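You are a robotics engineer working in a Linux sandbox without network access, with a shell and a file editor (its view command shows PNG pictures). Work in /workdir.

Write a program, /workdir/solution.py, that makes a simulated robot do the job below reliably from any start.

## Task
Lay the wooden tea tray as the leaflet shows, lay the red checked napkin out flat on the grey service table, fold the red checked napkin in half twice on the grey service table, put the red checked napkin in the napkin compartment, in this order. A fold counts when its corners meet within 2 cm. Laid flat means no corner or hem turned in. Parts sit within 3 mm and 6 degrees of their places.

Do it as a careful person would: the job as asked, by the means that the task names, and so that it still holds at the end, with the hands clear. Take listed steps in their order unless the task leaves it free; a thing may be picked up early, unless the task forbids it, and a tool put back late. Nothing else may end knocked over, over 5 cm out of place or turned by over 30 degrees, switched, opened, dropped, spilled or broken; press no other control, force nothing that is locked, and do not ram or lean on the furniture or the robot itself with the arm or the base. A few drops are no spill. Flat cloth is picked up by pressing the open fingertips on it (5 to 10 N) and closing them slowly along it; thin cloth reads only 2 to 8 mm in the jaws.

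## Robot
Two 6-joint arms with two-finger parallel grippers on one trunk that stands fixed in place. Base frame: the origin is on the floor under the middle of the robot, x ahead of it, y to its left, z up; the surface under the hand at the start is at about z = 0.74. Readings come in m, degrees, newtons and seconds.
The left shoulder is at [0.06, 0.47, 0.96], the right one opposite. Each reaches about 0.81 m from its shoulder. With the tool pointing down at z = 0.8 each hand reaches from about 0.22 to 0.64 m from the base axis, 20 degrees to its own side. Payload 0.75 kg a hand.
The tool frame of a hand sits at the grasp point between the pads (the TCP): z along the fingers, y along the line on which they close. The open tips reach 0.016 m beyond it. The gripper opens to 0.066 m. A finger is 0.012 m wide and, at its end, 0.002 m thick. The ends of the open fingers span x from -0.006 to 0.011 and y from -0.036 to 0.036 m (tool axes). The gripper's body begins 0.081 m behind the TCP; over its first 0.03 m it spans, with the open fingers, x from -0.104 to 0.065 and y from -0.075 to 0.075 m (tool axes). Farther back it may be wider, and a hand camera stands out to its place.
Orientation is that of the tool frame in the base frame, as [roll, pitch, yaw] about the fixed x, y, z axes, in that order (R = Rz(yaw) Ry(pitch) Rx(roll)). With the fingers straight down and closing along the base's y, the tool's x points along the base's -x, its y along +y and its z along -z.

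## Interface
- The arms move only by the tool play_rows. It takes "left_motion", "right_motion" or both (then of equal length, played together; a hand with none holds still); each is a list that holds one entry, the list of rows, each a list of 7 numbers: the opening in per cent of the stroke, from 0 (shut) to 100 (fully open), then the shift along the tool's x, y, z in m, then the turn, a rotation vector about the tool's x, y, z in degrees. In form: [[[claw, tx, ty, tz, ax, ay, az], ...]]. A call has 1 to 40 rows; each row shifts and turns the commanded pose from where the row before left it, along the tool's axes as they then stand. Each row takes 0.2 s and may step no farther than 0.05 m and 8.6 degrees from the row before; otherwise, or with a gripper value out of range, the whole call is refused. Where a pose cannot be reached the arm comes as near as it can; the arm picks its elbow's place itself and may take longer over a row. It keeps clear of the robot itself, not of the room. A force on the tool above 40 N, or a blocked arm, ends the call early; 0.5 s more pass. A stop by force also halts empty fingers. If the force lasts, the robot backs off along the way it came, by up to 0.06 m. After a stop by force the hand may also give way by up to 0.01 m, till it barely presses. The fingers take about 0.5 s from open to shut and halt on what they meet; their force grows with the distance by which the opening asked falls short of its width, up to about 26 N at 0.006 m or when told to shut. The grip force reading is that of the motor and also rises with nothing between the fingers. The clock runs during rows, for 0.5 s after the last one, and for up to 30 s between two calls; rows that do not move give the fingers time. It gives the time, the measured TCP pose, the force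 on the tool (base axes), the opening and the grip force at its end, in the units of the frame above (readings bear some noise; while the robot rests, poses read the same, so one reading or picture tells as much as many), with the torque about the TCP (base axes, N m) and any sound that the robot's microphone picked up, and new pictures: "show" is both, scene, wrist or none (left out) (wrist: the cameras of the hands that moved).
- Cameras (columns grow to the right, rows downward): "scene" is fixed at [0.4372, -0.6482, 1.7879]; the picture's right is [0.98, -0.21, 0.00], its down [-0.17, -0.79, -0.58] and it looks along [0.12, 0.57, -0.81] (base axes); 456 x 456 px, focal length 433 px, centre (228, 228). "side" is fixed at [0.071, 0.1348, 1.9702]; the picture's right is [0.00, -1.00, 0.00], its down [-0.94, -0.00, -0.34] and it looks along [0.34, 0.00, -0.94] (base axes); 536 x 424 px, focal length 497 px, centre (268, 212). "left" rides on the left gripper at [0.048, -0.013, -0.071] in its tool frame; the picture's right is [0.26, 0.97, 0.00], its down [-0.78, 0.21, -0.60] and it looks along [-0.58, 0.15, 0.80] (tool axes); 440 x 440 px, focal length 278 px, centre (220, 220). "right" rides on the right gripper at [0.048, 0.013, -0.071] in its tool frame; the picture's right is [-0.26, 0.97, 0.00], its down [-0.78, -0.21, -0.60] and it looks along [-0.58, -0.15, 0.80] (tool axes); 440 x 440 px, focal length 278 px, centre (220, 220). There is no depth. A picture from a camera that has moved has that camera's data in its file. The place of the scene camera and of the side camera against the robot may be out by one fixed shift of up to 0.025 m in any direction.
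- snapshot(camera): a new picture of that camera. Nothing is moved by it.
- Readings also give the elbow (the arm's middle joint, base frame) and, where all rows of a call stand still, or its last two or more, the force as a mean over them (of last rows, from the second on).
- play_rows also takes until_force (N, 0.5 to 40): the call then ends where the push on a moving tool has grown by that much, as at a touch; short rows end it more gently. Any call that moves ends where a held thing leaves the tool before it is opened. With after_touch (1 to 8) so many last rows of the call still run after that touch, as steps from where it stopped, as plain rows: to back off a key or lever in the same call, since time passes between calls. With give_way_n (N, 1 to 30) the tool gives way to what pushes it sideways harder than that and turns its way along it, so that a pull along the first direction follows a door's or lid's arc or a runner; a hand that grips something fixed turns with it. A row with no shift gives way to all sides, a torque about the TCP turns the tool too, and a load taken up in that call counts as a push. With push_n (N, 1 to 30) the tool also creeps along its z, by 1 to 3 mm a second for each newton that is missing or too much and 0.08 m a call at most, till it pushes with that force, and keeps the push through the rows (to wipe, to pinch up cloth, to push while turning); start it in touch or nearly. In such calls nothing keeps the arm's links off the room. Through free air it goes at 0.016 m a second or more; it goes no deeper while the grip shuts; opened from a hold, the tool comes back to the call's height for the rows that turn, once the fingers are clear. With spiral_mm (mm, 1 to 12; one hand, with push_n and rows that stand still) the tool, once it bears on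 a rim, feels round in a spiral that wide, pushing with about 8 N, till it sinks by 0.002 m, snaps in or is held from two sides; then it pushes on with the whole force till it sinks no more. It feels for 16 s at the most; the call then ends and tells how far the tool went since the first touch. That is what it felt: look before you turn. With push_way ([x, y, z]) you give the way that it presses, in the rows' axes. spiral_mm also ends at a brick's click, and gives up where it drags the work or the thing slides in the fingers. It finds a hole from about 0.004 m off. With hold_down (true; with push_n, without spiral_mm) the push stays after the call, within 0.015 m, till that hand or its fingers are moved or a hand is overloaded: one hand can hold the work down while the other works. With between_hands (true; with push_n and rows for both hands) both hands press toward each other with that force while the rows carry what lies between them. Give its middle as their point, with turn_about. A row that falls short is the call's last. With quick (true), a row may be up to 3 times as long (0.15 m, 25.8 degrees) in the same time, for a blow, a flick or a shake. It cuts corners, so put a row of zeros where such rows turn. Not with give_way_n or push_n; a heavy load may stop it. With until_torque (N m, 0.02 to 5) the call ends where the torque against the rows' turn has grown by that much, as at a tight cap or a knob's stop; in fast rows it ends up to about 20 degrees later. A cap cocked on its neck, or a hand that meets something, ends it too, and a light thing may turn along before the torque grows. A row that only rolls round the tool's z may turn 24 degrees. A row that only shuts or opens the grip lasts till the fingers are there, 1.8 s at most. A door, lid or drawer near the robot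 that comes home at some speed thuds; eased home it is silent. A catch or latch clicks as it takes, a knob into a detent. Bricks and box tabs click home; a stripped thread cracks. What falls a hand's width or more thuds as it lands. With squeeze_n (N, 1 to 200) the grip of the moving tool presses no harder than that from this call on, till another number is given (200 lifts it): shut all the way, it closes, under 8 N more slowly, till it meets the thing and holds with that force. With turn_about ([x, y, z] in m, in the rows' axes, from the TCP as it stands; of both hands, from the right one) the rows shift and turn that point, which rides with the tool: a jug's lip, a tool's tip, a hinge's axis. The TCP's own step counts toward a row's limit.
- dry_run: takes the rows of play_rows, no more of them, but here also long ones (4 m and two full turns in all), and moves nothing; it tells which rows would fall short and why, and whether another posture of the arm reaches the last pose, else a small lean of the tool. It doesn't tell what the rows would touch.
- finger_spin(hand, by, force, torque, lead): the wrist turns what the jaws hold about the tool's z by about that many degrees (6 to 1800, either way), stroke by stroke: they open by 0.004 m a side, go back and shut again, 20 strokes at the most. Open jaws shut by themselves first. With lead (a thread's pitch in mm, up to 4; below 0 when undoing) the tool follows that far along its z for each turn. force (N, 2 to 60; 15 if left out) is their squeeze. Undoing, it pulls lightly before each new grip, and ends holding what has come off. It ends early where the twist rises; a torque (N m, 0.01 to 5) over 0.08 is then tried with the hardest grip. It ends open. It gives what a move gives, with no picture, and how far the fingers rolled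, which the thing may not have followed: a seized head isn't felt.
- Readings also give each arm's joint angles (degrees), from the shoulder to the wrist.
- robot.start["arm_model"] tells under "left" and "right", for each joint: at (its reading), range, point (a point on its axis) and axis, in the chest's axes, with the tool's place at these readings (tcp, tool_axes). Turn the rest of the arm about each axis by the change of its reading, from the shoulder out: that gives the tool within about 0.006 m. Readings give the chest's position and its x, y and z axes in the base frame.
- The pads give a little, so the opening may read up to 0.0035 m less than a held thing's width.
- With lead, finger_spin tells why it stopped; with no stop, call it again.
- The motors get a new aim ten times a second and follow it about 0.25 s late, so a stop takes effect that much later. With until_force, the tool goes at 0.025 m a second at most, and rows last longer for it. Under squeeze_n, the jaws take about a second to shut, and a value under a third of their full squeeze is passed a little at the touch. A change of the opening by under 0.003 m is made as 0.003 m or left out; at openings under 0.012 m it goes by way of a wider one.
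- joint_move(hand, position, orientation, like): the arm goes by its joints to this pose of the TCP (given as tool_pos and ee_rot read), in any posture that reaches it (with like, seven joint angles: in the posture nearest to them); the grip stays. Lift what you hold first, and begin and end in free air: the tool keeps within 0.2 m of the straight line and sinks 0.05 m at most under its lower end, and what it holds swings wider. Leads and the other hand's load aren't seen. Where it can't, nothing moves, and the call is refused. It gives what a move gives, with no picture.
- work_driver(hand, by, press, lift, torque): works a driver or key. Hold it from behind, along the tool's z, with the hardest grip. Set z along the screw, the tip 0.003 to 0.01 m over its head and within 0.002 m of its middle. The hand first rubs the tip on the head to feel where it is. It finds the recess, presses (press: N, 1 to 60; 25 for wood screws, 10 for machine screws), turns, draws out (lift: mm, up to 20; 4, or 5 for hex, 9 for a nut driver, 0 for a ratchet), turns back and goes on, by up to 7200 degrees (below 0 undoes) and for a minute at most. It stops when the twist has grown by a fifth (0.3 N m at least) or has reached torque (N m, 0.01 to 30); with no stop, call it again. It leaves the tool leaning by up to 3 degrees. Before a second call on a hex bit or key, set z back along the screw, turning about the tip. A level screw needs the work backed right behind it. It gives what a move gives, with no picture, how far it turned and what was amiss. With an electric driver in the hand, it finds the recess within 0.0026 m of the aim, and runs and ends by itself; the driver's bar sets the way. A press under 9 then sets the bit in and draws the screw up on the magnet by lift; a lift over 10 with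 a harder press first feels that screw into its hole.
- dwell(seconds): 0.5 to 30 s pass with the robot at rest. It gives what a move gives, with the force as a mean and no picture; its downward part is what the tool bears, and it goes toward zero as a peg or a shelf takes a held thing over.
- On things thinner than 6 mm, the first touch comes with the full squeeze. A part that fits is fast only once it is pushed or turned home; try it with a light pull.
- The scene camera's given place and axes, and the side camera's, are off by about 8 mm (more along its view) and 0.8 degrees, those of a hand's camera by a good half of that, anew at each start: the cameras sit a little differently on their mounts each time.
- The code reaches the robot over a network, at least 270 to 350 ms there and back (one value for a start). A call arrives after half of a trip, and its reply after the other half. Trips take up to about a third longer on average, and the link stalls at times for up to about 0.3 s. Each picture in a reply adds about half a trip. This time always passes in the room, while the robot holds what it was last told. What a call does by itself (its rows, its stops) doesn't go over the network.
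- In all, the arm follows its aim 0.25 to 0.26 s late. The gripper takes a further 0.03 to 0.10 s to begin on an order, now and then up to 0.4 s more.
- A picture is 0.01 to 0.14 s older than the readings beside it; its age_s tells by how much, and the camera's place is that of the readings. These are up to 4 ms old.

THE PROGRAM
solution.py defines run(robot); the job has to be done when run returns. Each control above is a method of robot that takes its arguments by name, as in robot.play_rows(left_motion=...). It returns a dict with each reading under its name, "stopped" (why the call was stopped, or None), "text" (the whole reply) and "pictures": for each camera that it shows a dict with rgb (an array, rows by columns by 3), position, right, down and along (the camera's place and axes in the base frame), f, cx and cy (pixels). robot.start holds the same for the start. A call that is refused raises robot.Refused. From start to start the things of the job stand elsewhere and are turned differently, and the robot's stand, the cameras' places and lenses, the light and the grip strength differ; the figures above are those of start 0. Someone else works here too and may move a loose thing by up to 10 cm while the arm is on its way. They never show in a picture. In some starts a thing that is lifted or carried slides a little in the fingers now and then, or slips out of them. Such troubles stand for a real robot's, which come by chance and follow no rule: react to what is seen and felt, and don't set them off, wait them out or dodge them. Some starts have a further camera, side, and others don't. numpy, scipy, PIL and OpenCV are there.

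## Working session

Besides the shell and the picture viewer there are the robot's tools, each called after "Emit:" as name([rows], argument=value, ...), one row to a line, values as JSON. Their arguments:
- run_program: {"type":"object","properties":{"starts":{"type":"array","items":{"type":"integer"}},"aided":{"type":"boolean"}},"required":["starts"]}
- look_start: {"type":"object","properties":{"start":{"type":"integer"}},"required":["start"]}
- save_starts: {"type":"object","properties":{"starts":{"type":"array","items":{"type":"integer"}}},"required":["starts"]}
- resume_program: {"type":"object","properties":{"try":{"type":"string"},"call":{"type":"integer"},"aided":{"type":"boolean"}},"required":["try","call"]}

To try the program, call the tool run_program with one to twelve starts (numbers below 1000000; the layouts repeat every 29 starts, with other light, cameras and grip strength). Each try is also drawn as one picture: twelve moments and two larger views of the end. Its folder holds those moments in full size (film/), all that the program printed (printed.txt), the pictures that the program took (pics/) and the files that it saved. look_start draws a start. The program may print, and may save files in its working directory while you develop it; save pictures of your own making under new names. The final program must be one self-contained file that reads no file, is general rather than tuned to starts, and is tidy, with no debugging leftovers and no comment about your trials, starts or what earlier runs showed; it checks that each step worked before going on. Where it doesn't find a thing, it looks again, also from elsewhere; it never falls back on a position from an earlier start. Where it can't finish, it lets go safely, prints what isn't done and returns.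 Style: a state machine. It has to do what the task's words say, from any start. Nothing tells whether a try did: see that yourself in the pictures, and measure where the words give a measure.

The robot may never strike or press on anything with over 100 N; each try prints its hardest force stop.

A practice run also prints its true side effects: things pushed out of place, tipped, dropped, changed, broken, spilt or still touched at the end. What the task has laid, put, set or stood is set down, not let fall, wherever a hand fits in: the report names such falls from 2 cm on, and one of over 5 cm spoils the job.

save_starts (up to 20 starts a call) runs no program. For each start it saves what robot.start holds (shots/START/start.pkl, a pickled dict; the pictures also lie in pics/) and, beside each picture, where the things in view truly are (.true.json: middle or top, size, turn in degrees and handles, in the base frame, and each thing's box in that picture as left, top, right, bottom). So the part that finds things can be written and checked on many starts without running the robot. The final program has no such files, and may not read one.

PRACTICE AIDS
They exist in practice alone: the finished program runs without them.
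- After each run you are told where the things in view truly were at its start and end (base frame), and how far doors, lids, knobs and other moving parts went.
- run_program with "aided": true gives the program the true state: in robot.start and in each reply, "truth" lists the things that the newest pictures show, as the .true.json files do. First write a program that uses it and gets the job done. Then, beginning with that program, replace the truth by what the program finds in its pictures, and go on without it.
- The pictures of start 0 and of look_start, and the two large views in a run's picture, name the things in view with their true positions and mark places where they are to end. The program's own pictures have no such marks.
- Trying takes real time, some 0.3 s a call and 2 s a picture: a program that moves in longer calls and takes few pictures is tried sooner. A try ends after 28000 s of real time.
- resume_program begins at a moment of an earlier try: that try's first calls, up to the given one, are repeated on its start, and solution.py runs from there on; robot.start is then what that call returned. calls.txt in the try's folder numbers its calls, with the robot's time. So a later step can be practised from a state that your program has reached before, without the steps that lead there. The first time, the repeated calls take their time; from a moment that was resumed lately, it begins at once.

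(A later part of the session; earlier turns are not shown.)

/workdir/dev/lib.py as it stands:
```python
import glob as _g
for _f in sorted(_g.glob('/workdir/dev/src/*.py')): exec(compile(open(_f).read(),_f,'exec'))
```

```bash
cd /workdir/dev; cat xp.py xq.py
```

```text
"""cloth experiments"""
from lib import *
import os,sys,glob,pickle
np.set_printoptions(precision=3,suppress=True)
MOCK=os.getcwd()=='/tmp/mock'
def start_no(): 
    import re; m=re.search(r'start(\d+)',os.getcwd()); return int(m.group(1)) if m else int(sys.argv[1])
def level_axes(forward,lean): return spin(forward)@turn([0,-lean,0])@DOWN
def tip_pose(point,R): return Pose(point-R@TIP,R)
def reaching(hand,point,R,about,tilt=0):
    for t in sorted(range(-55,56,1),key=lambda a:abs(a-tilt)):
        P=tip_pose(point,turn(about*t)@R)
        if within_reach(hand,P) and joints_of(hand,P)[2]>33: return P
    print('  NO TILT',hand,point); return tip_pose(point,R)
def pair(c,beta,sep,z,leans=(0,0),flip=False,free=True):
    c=at_height(c,TABLE_Z+z); A={'left':level_axes(beta,-leans[0]) if flip else level_axes(beta+180,leans[0]),'right':level_axes(beta,leans[1])}
    P={h:c+sg*sep/2*heading(beta) for h,sg in zip(HANDS,(1,-1))}
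    return {h:reaching(h,P[h],A[h],heading(beta)) if free else tip_pose(P[h],A[h]) for h in HANDS}
def lay(end,way,beta,sep,leans0,leans1,travel,top,flip=False,low=.012):
    mix=lambda x,y,a:np.array(x)*(1-a)+np.array(y)*a
    return [pair(at_height(end,0)-way*travel*(1-a),beta,sep,low+(top-low)*b,mix(leans0,leans1,a),flip) for a,b in((0,1),(.25,.8),(.55,.48),(.8,.18),(1,0))]
class X(Job):
    def __init__(s,robot):
        super().__init__(robot); s.r=robot
    def N(s): return s.r.truth['red checked napkin']
    def C(s): return np.array(s.N()['own_corners'])
    def snap(s,tag,cams=('side','scene')):
        s.r.tag=tag
        for c in cams:
            if c in s.r.start['pictures']: s.r.snapshot(camera=c)
        C=s.C(); d=lambda i,j:round(norm(C[i]-C[j])*1000)
        print(tag,C[:,:2].tolist(),'top',s.N()['top_z'],'open',s.N()['lies_open'],'d',[d(0,1),d(1,2),d(2,3),d(3,0),d(0,2),d(1,3)])
    def roll(s,h): return np.degrees(s.rig[h].pose.R[2,1])
    def state(s,tag,hands,stop=None):
        print(' ',tag,*['%s z%.1f r%.1f w%.1f f%.0f F%.0f |'%(h[0],(s.rig[h].pose(TIP)[2]-.74)*1000,s.roll(h),s.rig[h].opening*1000,s.rig[h].squeeze,s.rig[h].force[2]) for h in hands],(stop or '')[:70])
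    def pinch(s,G,width=0.05,push=6,rows=8,tag='pinch',ff=.8):
        rig=s.rig; s.r.tag=tag
        for h in G:
            if not within_reach(h,G[h]): print('  UNREACH',h,joints_of(h,G[h]))
        st=rig.follow({h:[G[h].raised(.12),G[h].raised(.03)] for h in G},opening=width,rest=1,show=True)
        if st: print('  ST',st)
        rig.settle({h:G[h].raised(.015) for h in G},within=.0015,tries=2)
        pre={h:G[h].turned(turn(ff*heading(90+bearing(G[h].p-SHOULDERS[h]))),G[h](TIP)) for h in G}
        st=rig.follow({h:[G[h].raised(.004),pre[h].raised(-.006)] for h in G},step=.007,rest=1); s.state('down',G,st)
        way=list(map(float,unit(sum(g.R.T@-UP for g in G.values()))))
        st=rig.grip(G,width,3,push_n=push,push_way=way); s.state('press',G,st)
        for k in range(2):
            if max(abs(s.roll(h)) for h in G)<.25: break
            R={}
            for h in G:
                ax=rig[h].pose.R.T@unit(np.cross(rig[h].pose.R[:,1],UP)); r=s.roll(h); v=-ax*(r+.2*np.sign(r))*(abs(r)>=.25)
                R[h]=[[100*width/FULL_OPENING,*(TIP-turn(v)@TIP),*v]]+2*[[100*width/FULL_OPENING]+6*[0]]
            st=rig.play(R,push_n=push,push_way=way); s.state('level',G,st)
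        ramp=list(np.linspace(width,.0125,rows+1)[1:])+[0,0]
        st=rig.play({h:[[100*w/FULL_OPENING]+6*[0] for w in ramp] for h in G},push_n=push,push_way=way,show=True); s.state('shut',G,st)
        for h in G: rig[h].direction[1]=-1
        s.tips={h:rig[h].pose(TIP) for h in G}
        st=rig.follow({h:[Pose(at_height(rig[h].pose.p,G[h].p[2]+.03),G[h].R)] for h in G},opening=0,step=.008,rest=1,show=True); s.state('lifted',G,st)
        return all(rig[h].opening>.0007 for h in G)
    def keys(s,K,tag,step=.02,cams=('scene',),**kw):
        s.r.tag=tag; st=s.rig.follow({h:[k[h] for k in K] for h in K[0]},step=step,show=True,**kw); s.state(tag,K[0],st); s.snap(tag,cams)
    def let_go(s,G,way,tag):
        rig=s.rig; s.r.tag=tag
        rig.grip(G,.022,1)
        rig.follow({h:[G[h].shifted(.012*way).raised(.006),G[h].shifted(.03*way).raised(.025),G[h].shifted(.02*way).raised(.13)] for h in G},step=.012)
    def hover(s,tag,c=(.38,.05)):
        s.r.tag=tag; P=pair(np.array(c),90,.36,.25,(0,0))
        s.rig.follow({h:[P[h]] for h in P},opening=FULL_OPENING,rest=1,show=True)
        s.snap(tag)
    def calib(s):
        for f in sorted(glob.glob(f'/workdir/runs/*_start{start_no()}/log.pkl'))[::-1]:
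            try: n=[e['notes'] for e in pickle.load(open(f,'rb')) if isinstance(e,dict) and 'cal' in e.get('notes',{})][-1]
            except Exception: continue
            for h in HANDS: a=s.rig[h]; a.offsets,a.shift,p,R=n['cal'][h]; a.mount=Pose(p,R)
            s.tray=Pose(*n['tray']); s.r.note(**n); return
        if MOCK: s.tray=Pose(np.array([.44,-.28,.74]))
        s.survey(); T=s.r.truth.get('wooden tea tray')
        print('tray',(s.tray.p-T['centre'])[:2]*1000,bearing(s.tray.R[:,0])); s.r.note(cal={h:(s.rig[h].offsets,s.rig[h].shift,s.rig[h].mount.p,s.rig[h].mount.R) for h in HANDS},tray=(s.tray.p,s.tray.R))
    def see(s,tag,c=(.38,.05),cams=('side','scene')):
        s.r.tag=tag; P=pair(np.array(c),90,.36,.25,(0,0))
        s.rig.follow({h:[P[h]] for h in P},opening=FULL_OPENING,rest=1,show=True)
        V=list(s.rig.views.values()); s.snap(tag,cams)
        if MOCK:
            import types; C=np.array([[.5,.2,.741],[.34,.2,.741],[.34,-.1,.741],[.5,-.1,.741]])
            return types.SimpleNamespace(corners=C,centre=C.mean(0),yaw=0,edge=lambda *a:.08)
        return Cloth(V)
    def sweep(s,pin,way,width=.045,push=3,tilt=3,tag='sweep'):
        """inner finger pins at pin; the outer one lies along way"""
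        rig=s.rig; s.r.tag=tag; h='right'; b=bearing(way)+90
        R=turn(heading(b)*tilt)@level_axes(b,5); G=tip_pose(at_height(pin+way*width/2,TABLE_Z),R)
        rig.go(h,G.raised(.12),G.raised(.04),opening=width,rest=1,show=True); rig.settle({h:G.raised(.03)},within=.0015,tries=2)
        st=rig.go(h,G.raised(.008),G.raised(-.003),step=.007,rest=1,show=True); s.state('down',[h],st)
        down=list(map(float,R.T@-UP)); st=rig.grip([h],width,3,push_n=push,push_way=down); s.state('press',[h],st)
        ramp=np.r_[np.linspace(width,.0125,9),0.004,0.004]; d=R.T@-way
        rows=[[100*(w if w>.005 else 0)/FULL_OPENING,*(d*(a-w)/2),0,0,0] for a,w in zip(ramp,ramp[1:])]
        st=rig.play({h:rows},push_n=push,push_way=down,show=True); s.state('shut',[h],st); rig[h].direction[1]=-1
        s.held=rig[h].pose(TIP)
        st=rig.go(h,Pose(at_height(rig[h].pose.p,G.p[2]+.025),level_axes(b,5)),opening=0,step=.008,rest=1,show=True); s.state('lifted',[h],st)
        return rig[h].opening>.0007
"""cloth experiments, second set"""
from xp import *
SPH=np.array([[0,y,-.095,.024] for y in(-.052,-.026,0,.026,.052)]+[[-.045,0,-.105,.025],[-.078,0,-.1,.03],[.048,0,-.078,.022],[0,0,-.135,.035],[0,0,-.17,.03],[0,0,-.2,.035],[0,.025,-.055,.022],[0,-.025,-.055,.022],[0,0,-.02,.02]])
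def balls(h,P):
    j=joints_of(h,P); el=SHOULDERS[h]+UPPER_ARM*(spin(j[0])@turn([0,-j[1],0]))[:,0]; w=P([0,0,-.2])
    return np.r_[P(SPH[:,:3]),w+np.linspace(.15,1,7)[:,None]*(el-w)],np.r_[SPH[:,3],[.035]*7]
def clearance(A,B):
    (a,ra),(b,rb)=balls('left',A),balls('right',B); return (np.linalg.norm(a[:,None]-b,axis=2)-ra[:,None]-rb).min()
def floor_gap(h,P): a,r=balls(h,P); return (a[:,2]-r)[:11].min()-TABLE_Z
def tilted(h,point,R,about=None):
    ax=np.cross(unit(level(point-SHOULDERS[h])),UP) if about is None else about
    for t in sorted(range(-60,61),key=abs):
        P=tip_pose(point,turn(ax*t)@R)
        if within_reach(h,P): return P
    print('  NO TILT',h,point); return tip_pose(point,R)
def see(s,tag,c=(.38,.05),cams=('scene',)):
    s.r.tag=tag; P=Span(np.array([*c,0]),90,.36,(0,0)).poses(.25)
    s.rig.follow({h:[P[h]] for h in P},opening=FULL_OPENING,rest=1,show=True)
    V=list(s.rig.views.values()); s.snap(tag,cams)
    if MOCK:
        import types; C=np.array([[.42,.2,.741],[.26,.2,.741],[.26,-.12,.741],[.42,-.12,.741]])
        return types.SimpleNamespace(corners=C,centre=C.mean(0),yaw=0,edge=lambda *a:(.08,.01))
    return Cloth(V,np.array([*c,0]))
def edges(s,span,w):
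    if MOCK: return {h:(span.end(h)+.01*span.outward(h),.01) for h in HANDS}
    E=look_at_edges(s.rig,span,w); return E
def grab(s,span,w,push=6):
    rig=s.rig; G={h:span.upright(h) for h in HANDS}
    pressed=press_down(rig,G,w,push); gather(rig,HANDS,pressed)
    span=span.through(*[rig[h].pose(toe(G[h].R)) for h in HANDS])
    st=rig.follow({h:[span.pose(h,.03)] for h in HANDS},opening=0,step=.008,rest=1)
    return span if all(rig[h].opening>.0007 for h in G) else None
def fold1(s,y=.06,b=90):
    rig=s.rig; cl=see(s,'start',(.42,.05),()); C=cl.corners[np.argsort(cl.corners@heading(cl.yaw+90))]
    span=Span(None,0,0,(8,8)).through(C[2:].mean(0),C[:2].mean(0)); span.length-=.03
    s.r.tag='pinch'; E=edges(s,span,.045); span=span.through(*[E[h][0]-.015*span.outward(h) for h in HANDS])
    span=grab(s,span,.045)
    if not span: raise Trouble('no pinch')
    end=replace(span,centre=np.array([max(.41,s.tray.p[0]-.208+.175),max(.02,s.tray.p[1]+.123+.172),0]),bearing=b,leans=(10,20))
    s.r.tag='F1 low'; rig.follow({h:[replace(span,leans=(12,18)).pose(h,.16)] for h in HANDS},step=.02)
    lay_down(rig,end,heading(b-90),.24); return see(s,'F1 done',(.38,.06),())
def sweep(s,h,pin,inward,forward,lean,roll,w=.05,push=5,via=None):
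    """roll<0: outer finger lower"""
    rig=s.rig; pin=at_height(pin,TABLE_Z)
    for l in range(lean,55):
        R=facing(forward,l); G=standing_on(pin-inward*w/2,R).turned(turn(roll*np.cross(UP,inward)),pin)
        if within_reach(h,G): break
    o='left' if h=='right' else 'right'; cl=lambda P:round(1000*clearance(**dict(zip('AB',(P,rig[o].pose) if h=='left' else (rig[o].pose,P)))))
    rig.go(h,G.raised(.1).shifted(0 if via is None else via),G.raised(.04),opening=w,rest=1,show=True)
    pressed=press_down(rig,{h:G},w,push); z0=rig[h].pose(toe(R))
    gather(rig,[h],pressed,inward); p=rig[h].pose(toe(R)); w0=rig[h].opening
    print('  sweep',h,'lean',l,'clear',cl(G),cl(G.raised(.04)),'floor',round(floor_gap(h,G)*1000),'land',np.round((z0+inward*w/2-pin)*1000,1),'shut',np.round((p-pin)*1000,1),'w',w0)
    return at_height(rig[h].pose(TIP),TABLE_Z),facing(forward,l)
def mirror(P,m,n): return P-2*((P-m)@n)*n
def report(s,tag,cam='scene'):
    s.r.tag=tag; s.r.snapshot(camera=cam); rig=s.rig; A,B=[rig[h].pose(TIP) for h in HANDS]; u=unit(level(A-B)); n=np.cross(UP,u); C=s.C()
    P=np.round(np.c_[(C-B)@u,(C-B)@n,(B-C)[:,2]]*1000).astype(int); d=np.linalg.norm(C[:,None]-C,axis=2)*1000
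    print('R',tag,'sep',round(norm(A-B)*1000),'w',*[round(rig[h].opening*1e4) for h in HANDS],'|',*[','.join(map(str,p if p[2]>60 else p[:2])) for p in P],'| max',round(d.max()) if d.max()<200 else (round(d[0,3]),round(d[1,2])))
def rolled(span,h,z,want):
    P=span.upright(h,z); ax=heading(span.bearing)
    for r in sorted(range(-60,61),key=lambda r:abs(r-want)):
        Q=P.turned(turn(r*ax),span.end(h,z))
        if within_reach(h,Q): return Q
    print('  NOREACH',h,span.centre,z); return P
BASE=((.22,.152),(.148,.125),(.092,.085),(.037,.035),(0,.012))
def lay2(s,end,way,prof=BASE,roll=0):
    sg=np.sign(np.cross(heading(end.bearing),-UP)@-way)
    K=[{h:rolled(replace(end,centre=end.centre-d*way),h,z,sg*roll*min(1,i/2)) for h in HANDS} for i,(d,z) in enumerate(prof)]
    s.rig.follow({h:[K[0][h].raised(.012),K[0][h]] for h in HANDS},step=.02,rest=1)
    st=s.rig.follow({h:[k[h] for k in K[1:]] for h in HANDS},step=.02,rest=1)
    if st: print('  STOP',st[:80])
    return K[-1]
def relift(s,end,way,back=.08):
    s.rig.follow({h:[replace(end,centre=end.centre-f*back*way).pose(h,z) for f,z in((.3,.08),(1,.17))] for h in HANDS},step=.025)
def release(s,P,way):
    s.rig.grip(HANDS,.022,1)
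    s.rig.follow({h:[P[h].shifted(a*way+u*UP) for a,u in((.012,.006),(.03,.025),(.02,.13))] for h in HANDS},step=.012)
def carry(s,cl,pin,z=.05,low=.016,tilt=3):
    rig=s.rig; box=s.tray(COMPARTMENT); rig.go('left',PARKED['left'])
    way=heading(cl.yaw-90); P=cl.centre+way*(cl.edge(cl.centre,way,.015)[0]-pin)
    ok=s.sweep(P,way,tilt=tilt)
    if not ok: print('no pinch3'); return
    def one(p,z,b=0): return tip_pose(at_height(p,TABLE_Z+z),level_axes(b,5))
    Y=np.array([0,1,0]); E=one(box-(.088-pin)*Y,low); s.r.tag='C low'
    rig.go('right',one(box+.16*Y,z),one(box+.07*Y,z),one(box-.02*Y,.035),E,step=.02,rest=1)
    rig.grip(['right'],.025,2); rig.go('right',E.shifted(-.008*Y).raised(.03),E.raised(.12),step=.012)
    s.r.tag='C done'; rig.go('right',viewpoint(rig['right'],box,.28,0,0),opening=FULL_OPENING,rest=1,show=True); rig.go('right',PARKED['right']); rel(s,'C done')
def rel(s,tag):
    s.r.tag=tag; s.r.snapshot(camera='scene'); C=s.C(); d=np.linalg.norm(C[:,None]-C,axis=2)*1000
    print('R',tag,*[','.join(map(str,p)) for p in np.round((C-C[2:].mean(0))[:,:2]*1000).astype(int)],'| max',round(d.max()),'top',s.N()['top_z'])
COMB=((.26,.158),(.17,.135),(.10,.09),(.04,.037),(0,.012))
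def fold1b(s,x,y,prof=COMB,li=.012,shift=0):
    rig=s.rig; cl=see(s,'start',(.42,.05),()); C=cl.corners[np.argsort(cl.corners@heading(cl.yaw+90))]
    if not MOCK: C=s.C()[[1,2,0,3]]
    span=Span(None,0,0,(8,8)).through(C[2:].mean(0),C[:2].mean(0)); span.length-=.03; span.centre=span.centre-shift*heading(span.bearing-90)
    s.r.tag='pinch'; E=edges(s,span,.045); span=span.through(E['left'][0]-li*span.outward('left'),E['right'][0]-.012*span.outward('right'))
    span=grab(s,span,.045)
    if not span: raise Trouble('no pinch')
    end=replace(span,centre=np.array([x,y,0]),bearing=90,leans=(10,20)); way=heading(0)
    rig.follow({h:[replace(span,leans=(12,18)).pose(h,.17)] for h in HANDS},step=.02)
    P=lay2(s,end,way,prof); report(s,'F1 low'); release(s,P,way)
def double(s,outer,n,w,drop,push,nudge,lean=10,extra=0):
    """outer: where the outer finger's pad lands; n: inward; drop: outer finger lower by"""
    rig=s.rig; h='right'; R=facing(bearing(n)-90,lean); ax=np.cross(UP,n)
    inner=at_height(outer+w*n,TABLE_Z+.001); flat=standing_on(inner-w/2*n,R)
    G=flat.turned(turn(-np.degrees(drop/w)*ax),inner)
    rig.go(h,G.raised(.04).shifted(-nudge*n),opening=w)
    if nudge>0:
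        A=flat.turned(turn(3*ax),inner); pressed=press_down(rig,{h:A.shifted(-nudge*n)},w,3)
        for k in range(2):
            err=(A.p-rig[h].pose.p)@n
            if err>.001: rig.go(h,rig[h].pose.shifted((err+.001)*n),step=.005,rest=1,**pressed)
        P=rig[h].pose; pressed['push_n']=push
        rig.go(h,P.turned(G.R@P.R.T,P(toe(R))+w/2*n),rest=1,**pressed); level_fingers(rig,{h:G},pressed)
    else: pressed=press_down(rig,{h:G},w,push)
    p0=rig[h].pose(toe(R)); roll=np.degrees(rig[h].pose.R[2,1]); s.r.snapshot(camera=h)
    gather(rig,[h],pressed,n*(1+extra)); p1=rig[h].pose(toe(R)); w1=rig[h].opening
    rig.go(h,standing_on(at_height(p1,TABLE_Z+.04),R),opening=0,step=.01,rest=1,show=True)
    return R,p1,'land %.1f z%.1f roll %.1f inner moved %.1f w %.1f/%.1f'%((p0-w/2*n-outer)@n*1000,(p0[2]-.74)*1000,roll,((p1-p0)@n+w1/2-w/2)*1000,w1*1000,rig[h].opening*1000)
```

```bash
cd /workdir/dev; cat xg.py; wc xf.py xt.py
```

```text
"""the flip, third go: scoops with short tails"""
from xf import *
def holdp(h,pt,f,lean,roll):
    R=facing(f,lean); return Pose(pt-R@TIP,R).turned(turn(SIDE[h]*roll*heading(f)),pt)
def fine(h,P): return within_reach(h,P) and joints_of(h,P)[2]>35 and joints_of(h,P)[4]>22 and plat(P)>.012 and floor_gap(h,P)>.012
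def opts(h,pts,f,want):
    o=[((l-want[0])**2+.4*(r-want[1])**2,l,r) for l in range(-20,41,5) for r in range(-5,46,5)]
    return [(c,l,r,[holdp(h,p,f,l,r) for p in pts]) for c,l,r in sorted(o) if all(fine(h,holdp(h,p,f,l,r)) for p in pts)]
def solve(pts,f,want,gap=.014):
    """pts: by hand, lists of points that share one attitude"""
    A,B=[opts(h,pts[h],f,want[h]) for h in HANDS]
    for _,i,j in sorted((a[0]+b[0],i,j) for i,a in enumerate(A) for j,b in enumerate(B))[:1500]:
        if clearance(A[i][3][0],B[j][3][0])>gap: return {'left':A[i][1:3],'right':B[j][1:3]}
    print('  NOPAIR',len(A),len(B),pts); return {h:(O[0][1:3] if O else want[h]) for h,O in zip(HANDS,(A,B))}
def scoop_pose(h,edge,n,pin,w,lean,drop):
    ax=np.cross(UP,n); inner=at_height(edge+pin*n,TABLE_Z+.002)
    for lean in range(lean,45):
        G=standing_on(inner-w/2*n,facing(bearing(n)-90,lean)).turned(turn(-np.degrees(drop/w)*ax),inner)
        if all(fine(h,P) for P in(G,G.shifted((w/2+.01)*n),G.raised(.04))): return G,lean
    print('  NOLEAN'); return G,lean
def scoop(s,h,G,n,w,push,extra=.006,ids=()):
    rig=s.rig; c=clr(s,h,G); t=toe(G.R); transit(s,h,G.raised(.04),opening=w,rest=1,show=True)
    pressed=press_down(rig,{h:G},w,push); p0=rig[h].pose(t); roll=np.degrees(rig[h].pose.R[:,1]@n*rig[h].pose.R[2,1]); s.r.snapshot(camera=h); C=s.C()
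    widths=np.r_[np.linspace(w,.0125,7),.004,.004]; d=rig[h].pose.R.T@n; rig[h].direction[1]=-1
    st=rig.play({h:[[100*b/FULL_OPENING*(b>.01),*d*((a-b)/2+extra/2*(i<2)),0,0,0] for i,(a,b) in enumerate(zip(widths,widths[1:]))]},**pressed); p1=rig[h].pose(t)
    print('  scoop',h,'clr',c,'land %.1f z %.1f roll %.1f'%((p0-G(t))@n*1000,(p0[2]-.74)*1000,roll),'pin',[round((p0-C[i])@n*1000+w*500) for i in ids],'slid %.1f w %.1f'%((p1-p0)@n*1000-w*500,rig[h].opening*1000),(st or '')[:40])
    return at_height(rig[h].pose(TIP),TABLE_Z)
def flip3(s,near,pin,drop,push,ye,mpin,out=.012,low=.010,rise=.004,ahead=.012,wo=.02):
    rig=s.rig; far=HANDS[near=='left']; cl=see(s,'F1 done',(.37,.1),('scene',)); C=s.C(); w=pin+out
    print('F1',np.round((C[0]-C[3])*1000),np.round((C[1]-C[2])*1000),'c2',C[2])
    for h in HANDS: transit(s,h,hold(h,np.array([.36,-.2*SIDE[h]+.03,.93]),0,0,10))
    C[:,2]=TABLE_Z; MC=np.array([[.30,.26,.74],[.30,-.05,.74],[.30,-.055,.74],[.30,.26,.74]])+[0,.04*(near=="right"),0]
    if MOCK: C=MC
    n=unit(C[[0,3]].mean(0)-C[[1,2]].mean(0)); e=np.cross(n,UP); f=bearing(e); K=C[[1,2]].mean(0)
    depth=cl.edge(K+.035*n+.03*e,e,.012)[0]+.03 if not MOCK else .16
    M=K+(depth-.013)*e; M=M-n*(cl.edge(M-.01*e+.06*n,-n,.008)[0]-.06 if not MOCK else 0)
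    s.r.tag='M'; GM,lm=scoop_pose(far,M,n,mpin,mpin+out,0,.0015); pm=scoop(s,far,GM,n,mpin+out,8,.014)
    for k in range(3):
        s.r.tag='pair'; s.r.snapshot(camera='scene'); C=s.C() if not MOCK else MC
        base=C[2]+e*(max(0,(C[1]-C[2])@e)+.011)+n*(C[1]-C[2])@n/2*n if 0 else C[2]+e*(max(0,(C[1]-C[2])@e)+.011)+((C[1]-C[2])@n)/2*n
        G,lk=scoop_pose(near,base,n,pin,w,16,drop)
        if k==0:
            pt=pm+.012*UP; O=opts(far,[pt],f,(0,15)); cs=[min(clearance(*((o[3][0],Q) if far=='left' else (Q,o[3][0]))) for Q in(G,G.raised(.04),G.shifted(w/2*n),G.raised(.1))) for o in O]
            i=next((i for i,c in enumerate(cs) if c>.014),int(np.argmax(cs))); rig.go(far,holdp(far,pt,f,lm,0),O[i][3][0],opening=0,rest=1); print('  M w',rig[far].opening,'depth',round(depth*1000),'lean',lm,O[i][1:3]); want={far:O[i][1:3],near:(lk,0)}
        pk=scoop(s,near,G,n,w,push,.003,ids=(1,2))
        rig.go(near,holdp(near,pk+.03*UP,f,lk,0),opening=0,step=.01,rest=1,show=True); D=s.C(); tip=rig[near].pose(TIP); ok=D[[1,2],2].min()>.748 and norm(D[1]-D[2])<.025
        print('  lifted w',rig[near].opening,*[np.round((D[i]-tip)*1000) for i in(1,2)],'left end',np.round((D[0]-D[3])*1000)[:2],ok)
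        if ok or MOCK: break
        back=holdp(near,pk+.008*UP,f,lk,0); rig.go(near,back,step=.015); rig.grip([near],.02,1)
        rig.go(near,back.shifted(-pin*n).raised(.004),back.shifted(-pin*n).raised(.10),step=.02,show=True)
    else: rig.grip(HANDS,.03,1); return
    T=pin; side=(pk-C[[1,2]].mean(0))@e; gap0=pm-pk-.002*e; gap1=gap0@e*e+(pin-mpin)*n; gap=gap0
    def at(p,z,more=()):
        nonlocal want
        pts={h:[at_height(p+(h==far)*gap,TABLE_Z+z)+m for m in(0*UP,*more)] for h in HANDS}; want=solve(pts,f,want)
        return {h:holdp(h,pts[h][0],f,*want[h]) for h in HANDS}
    def run(K,tag,**kw):
        s.r.tag=tag; st=rig.follow({h:[k[h] for k in K] for h in HANDS},rest=1,show=True,**kw); c=min(clearance(k['left'],k['right']) for k in K)
        t=[l for l in s.r.log[-1]['text'].split('\n') if 'short by' in l]
        if st or c<.012 or t: print('  !',tag,round(c*1000),(st or '')[:80],[x[:10]+x[55:120] for x in t])
    L=C[[0,3]].mean(0); drag=max(L[1]-T-ye,0); P=pk-drag*n
    K=[at(pk,.03),at(pk-drag/2*n+.01*n,.09)]; gap=(gap0+gap1)/2; run(K+[at(P+.075*n,.15-pin/3)],'up',step=.02); corners(s,'up',h=near); gap=gap1
    C=s.C() if not MOCK else C-drag*n; end=C[[0,3]].mean(0)-T*n+side*e; comb=((T+ahead)*n+rise*UP,(T+ahead+.005)*n+.04*UP)
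    K=[at(end-d*n,z) for d,z in((.09,.115),(.05,.085),(.02,.045))]+[at(end-.006*n,.02,comb),at(end,low,comb)]; print('  end',want)
    run(K[:-1],'flip',step=.015); rig.settle(K[-2],.002,2); run(K[-1:],'flip',step=.006); corners(s,'low',h=near)
    K={h:P.shifted(wo/2*P.R[:,1]*np.sign(P.R[2,1])) for h,P in K[-1].items()}
    run([K],'open',opening=wo); corners(s,'open',h=near)
    run([{h:K[h].shifted(comb[0]) for h in HANDS}],'comb',step=.008); corners(s,'comb',h=near)
    run([{h:K[h].shifted(v) for h in HANDS} for v in(comb[1],T*n+.12*UP)],'out',step=.015)
    cl=see(s,'F2 done',(.38,.06),()); corners(s,'F2 done'); return cl

def carry2(s,cl,mode):
    rig=s.rig; h='right'; box=s.tray(COMPARTMENT); transit(s,'left',PARKED['left']); Y=np.array([0,1.,0])
    def log(t):
        s.r.tag='C '+t; s.r.snapshot(camera='scene'); C=s.C(); P=C-C[3]; print('  K',t,*['%d,%d'%tuple(p[:2]) for p in np.round(P[:3]*1000)],'w',round(rig[h].opening*1e4),'top',s.N()['top_z'])
    if mode in 'ac':
        n=heading(cl.yaw+90); edge=cl.centre-n*cl.edge(cl.centre,-n,.015)[0]; pin=.018 if mode=='a' else .045; goal=Y
    else:
        edge=cl.corners[np.argmax(cl.corners@[1,-1,0])]; n=unit(level(cl.centre-edge)); pin=.035; goal=heading(135)
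    w=pin+.014; G,l=scoop_pose(h,edge,n,pin,w,8 if mode in 'ac' else 18,.003); s.r.tag='C scoop'
    p=scoop(s,h,G,n,w,7,.003); log('shut'); one=lambda q,z,d=goal:holdp(h,at_height(q,TABLE_Z+z),bearing(d)-90,l,0)
    rig.go(h,one(p,.035,n),opening=0,step=.01,rest=1,show=True); log('lift')
    if mode in 'ac':
        E=box-(.088-pin)*Y; rig.go(h,one(box+.16*Y,.05),step=.02,rest=1); log('drag'); rig.go(h,one(box+.07*Y,.05),one(box-.02*Y,.04),one(E,.018),step=.02,rest=1)
    elif mode=='b':
        E=box-(.117-pin)*goal; rig.go(h,one(p+.03*n,.12,n),one(p+.12*n,.2,n),one(p+.15*n,.25,n),one(E+.21*goal,.25),step=.025,rest=3); log('drag')
        rig.go(h,*[one(E+d*goal,z) for d,z in((.2,.2),(.13,.165),(.075,.11),(.03,.05),(0,.018))],step=.02,rest=1)
    else:
        E=box-(.117-pin)*goal; rig.go(h,one(E+.14*goal,.08),step=.02,rest=1); log('drag'); rig.go(h,one(E+.05*goal,.06),one(E,.018),step=.02,rest=1)
    log('low'); P=one(E,.018); rig.grip([h],.022,2); rig.go(h,P.shifted(-pin*.7*goal).raised(.022),P.shifted(-pin*.7*goal).raised(.12),step=.012)
    s.r.tag='C done'; rig.go(h,viewpoint(rig[h],box,.28,0,0),opening=FULL_OPENING,rest=1,show=True); rig.go(h,PARKED[h]); log('done')
   73   296  5571 xf.py
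  106   472  9271 xt.py
  179   768 14842 total
```

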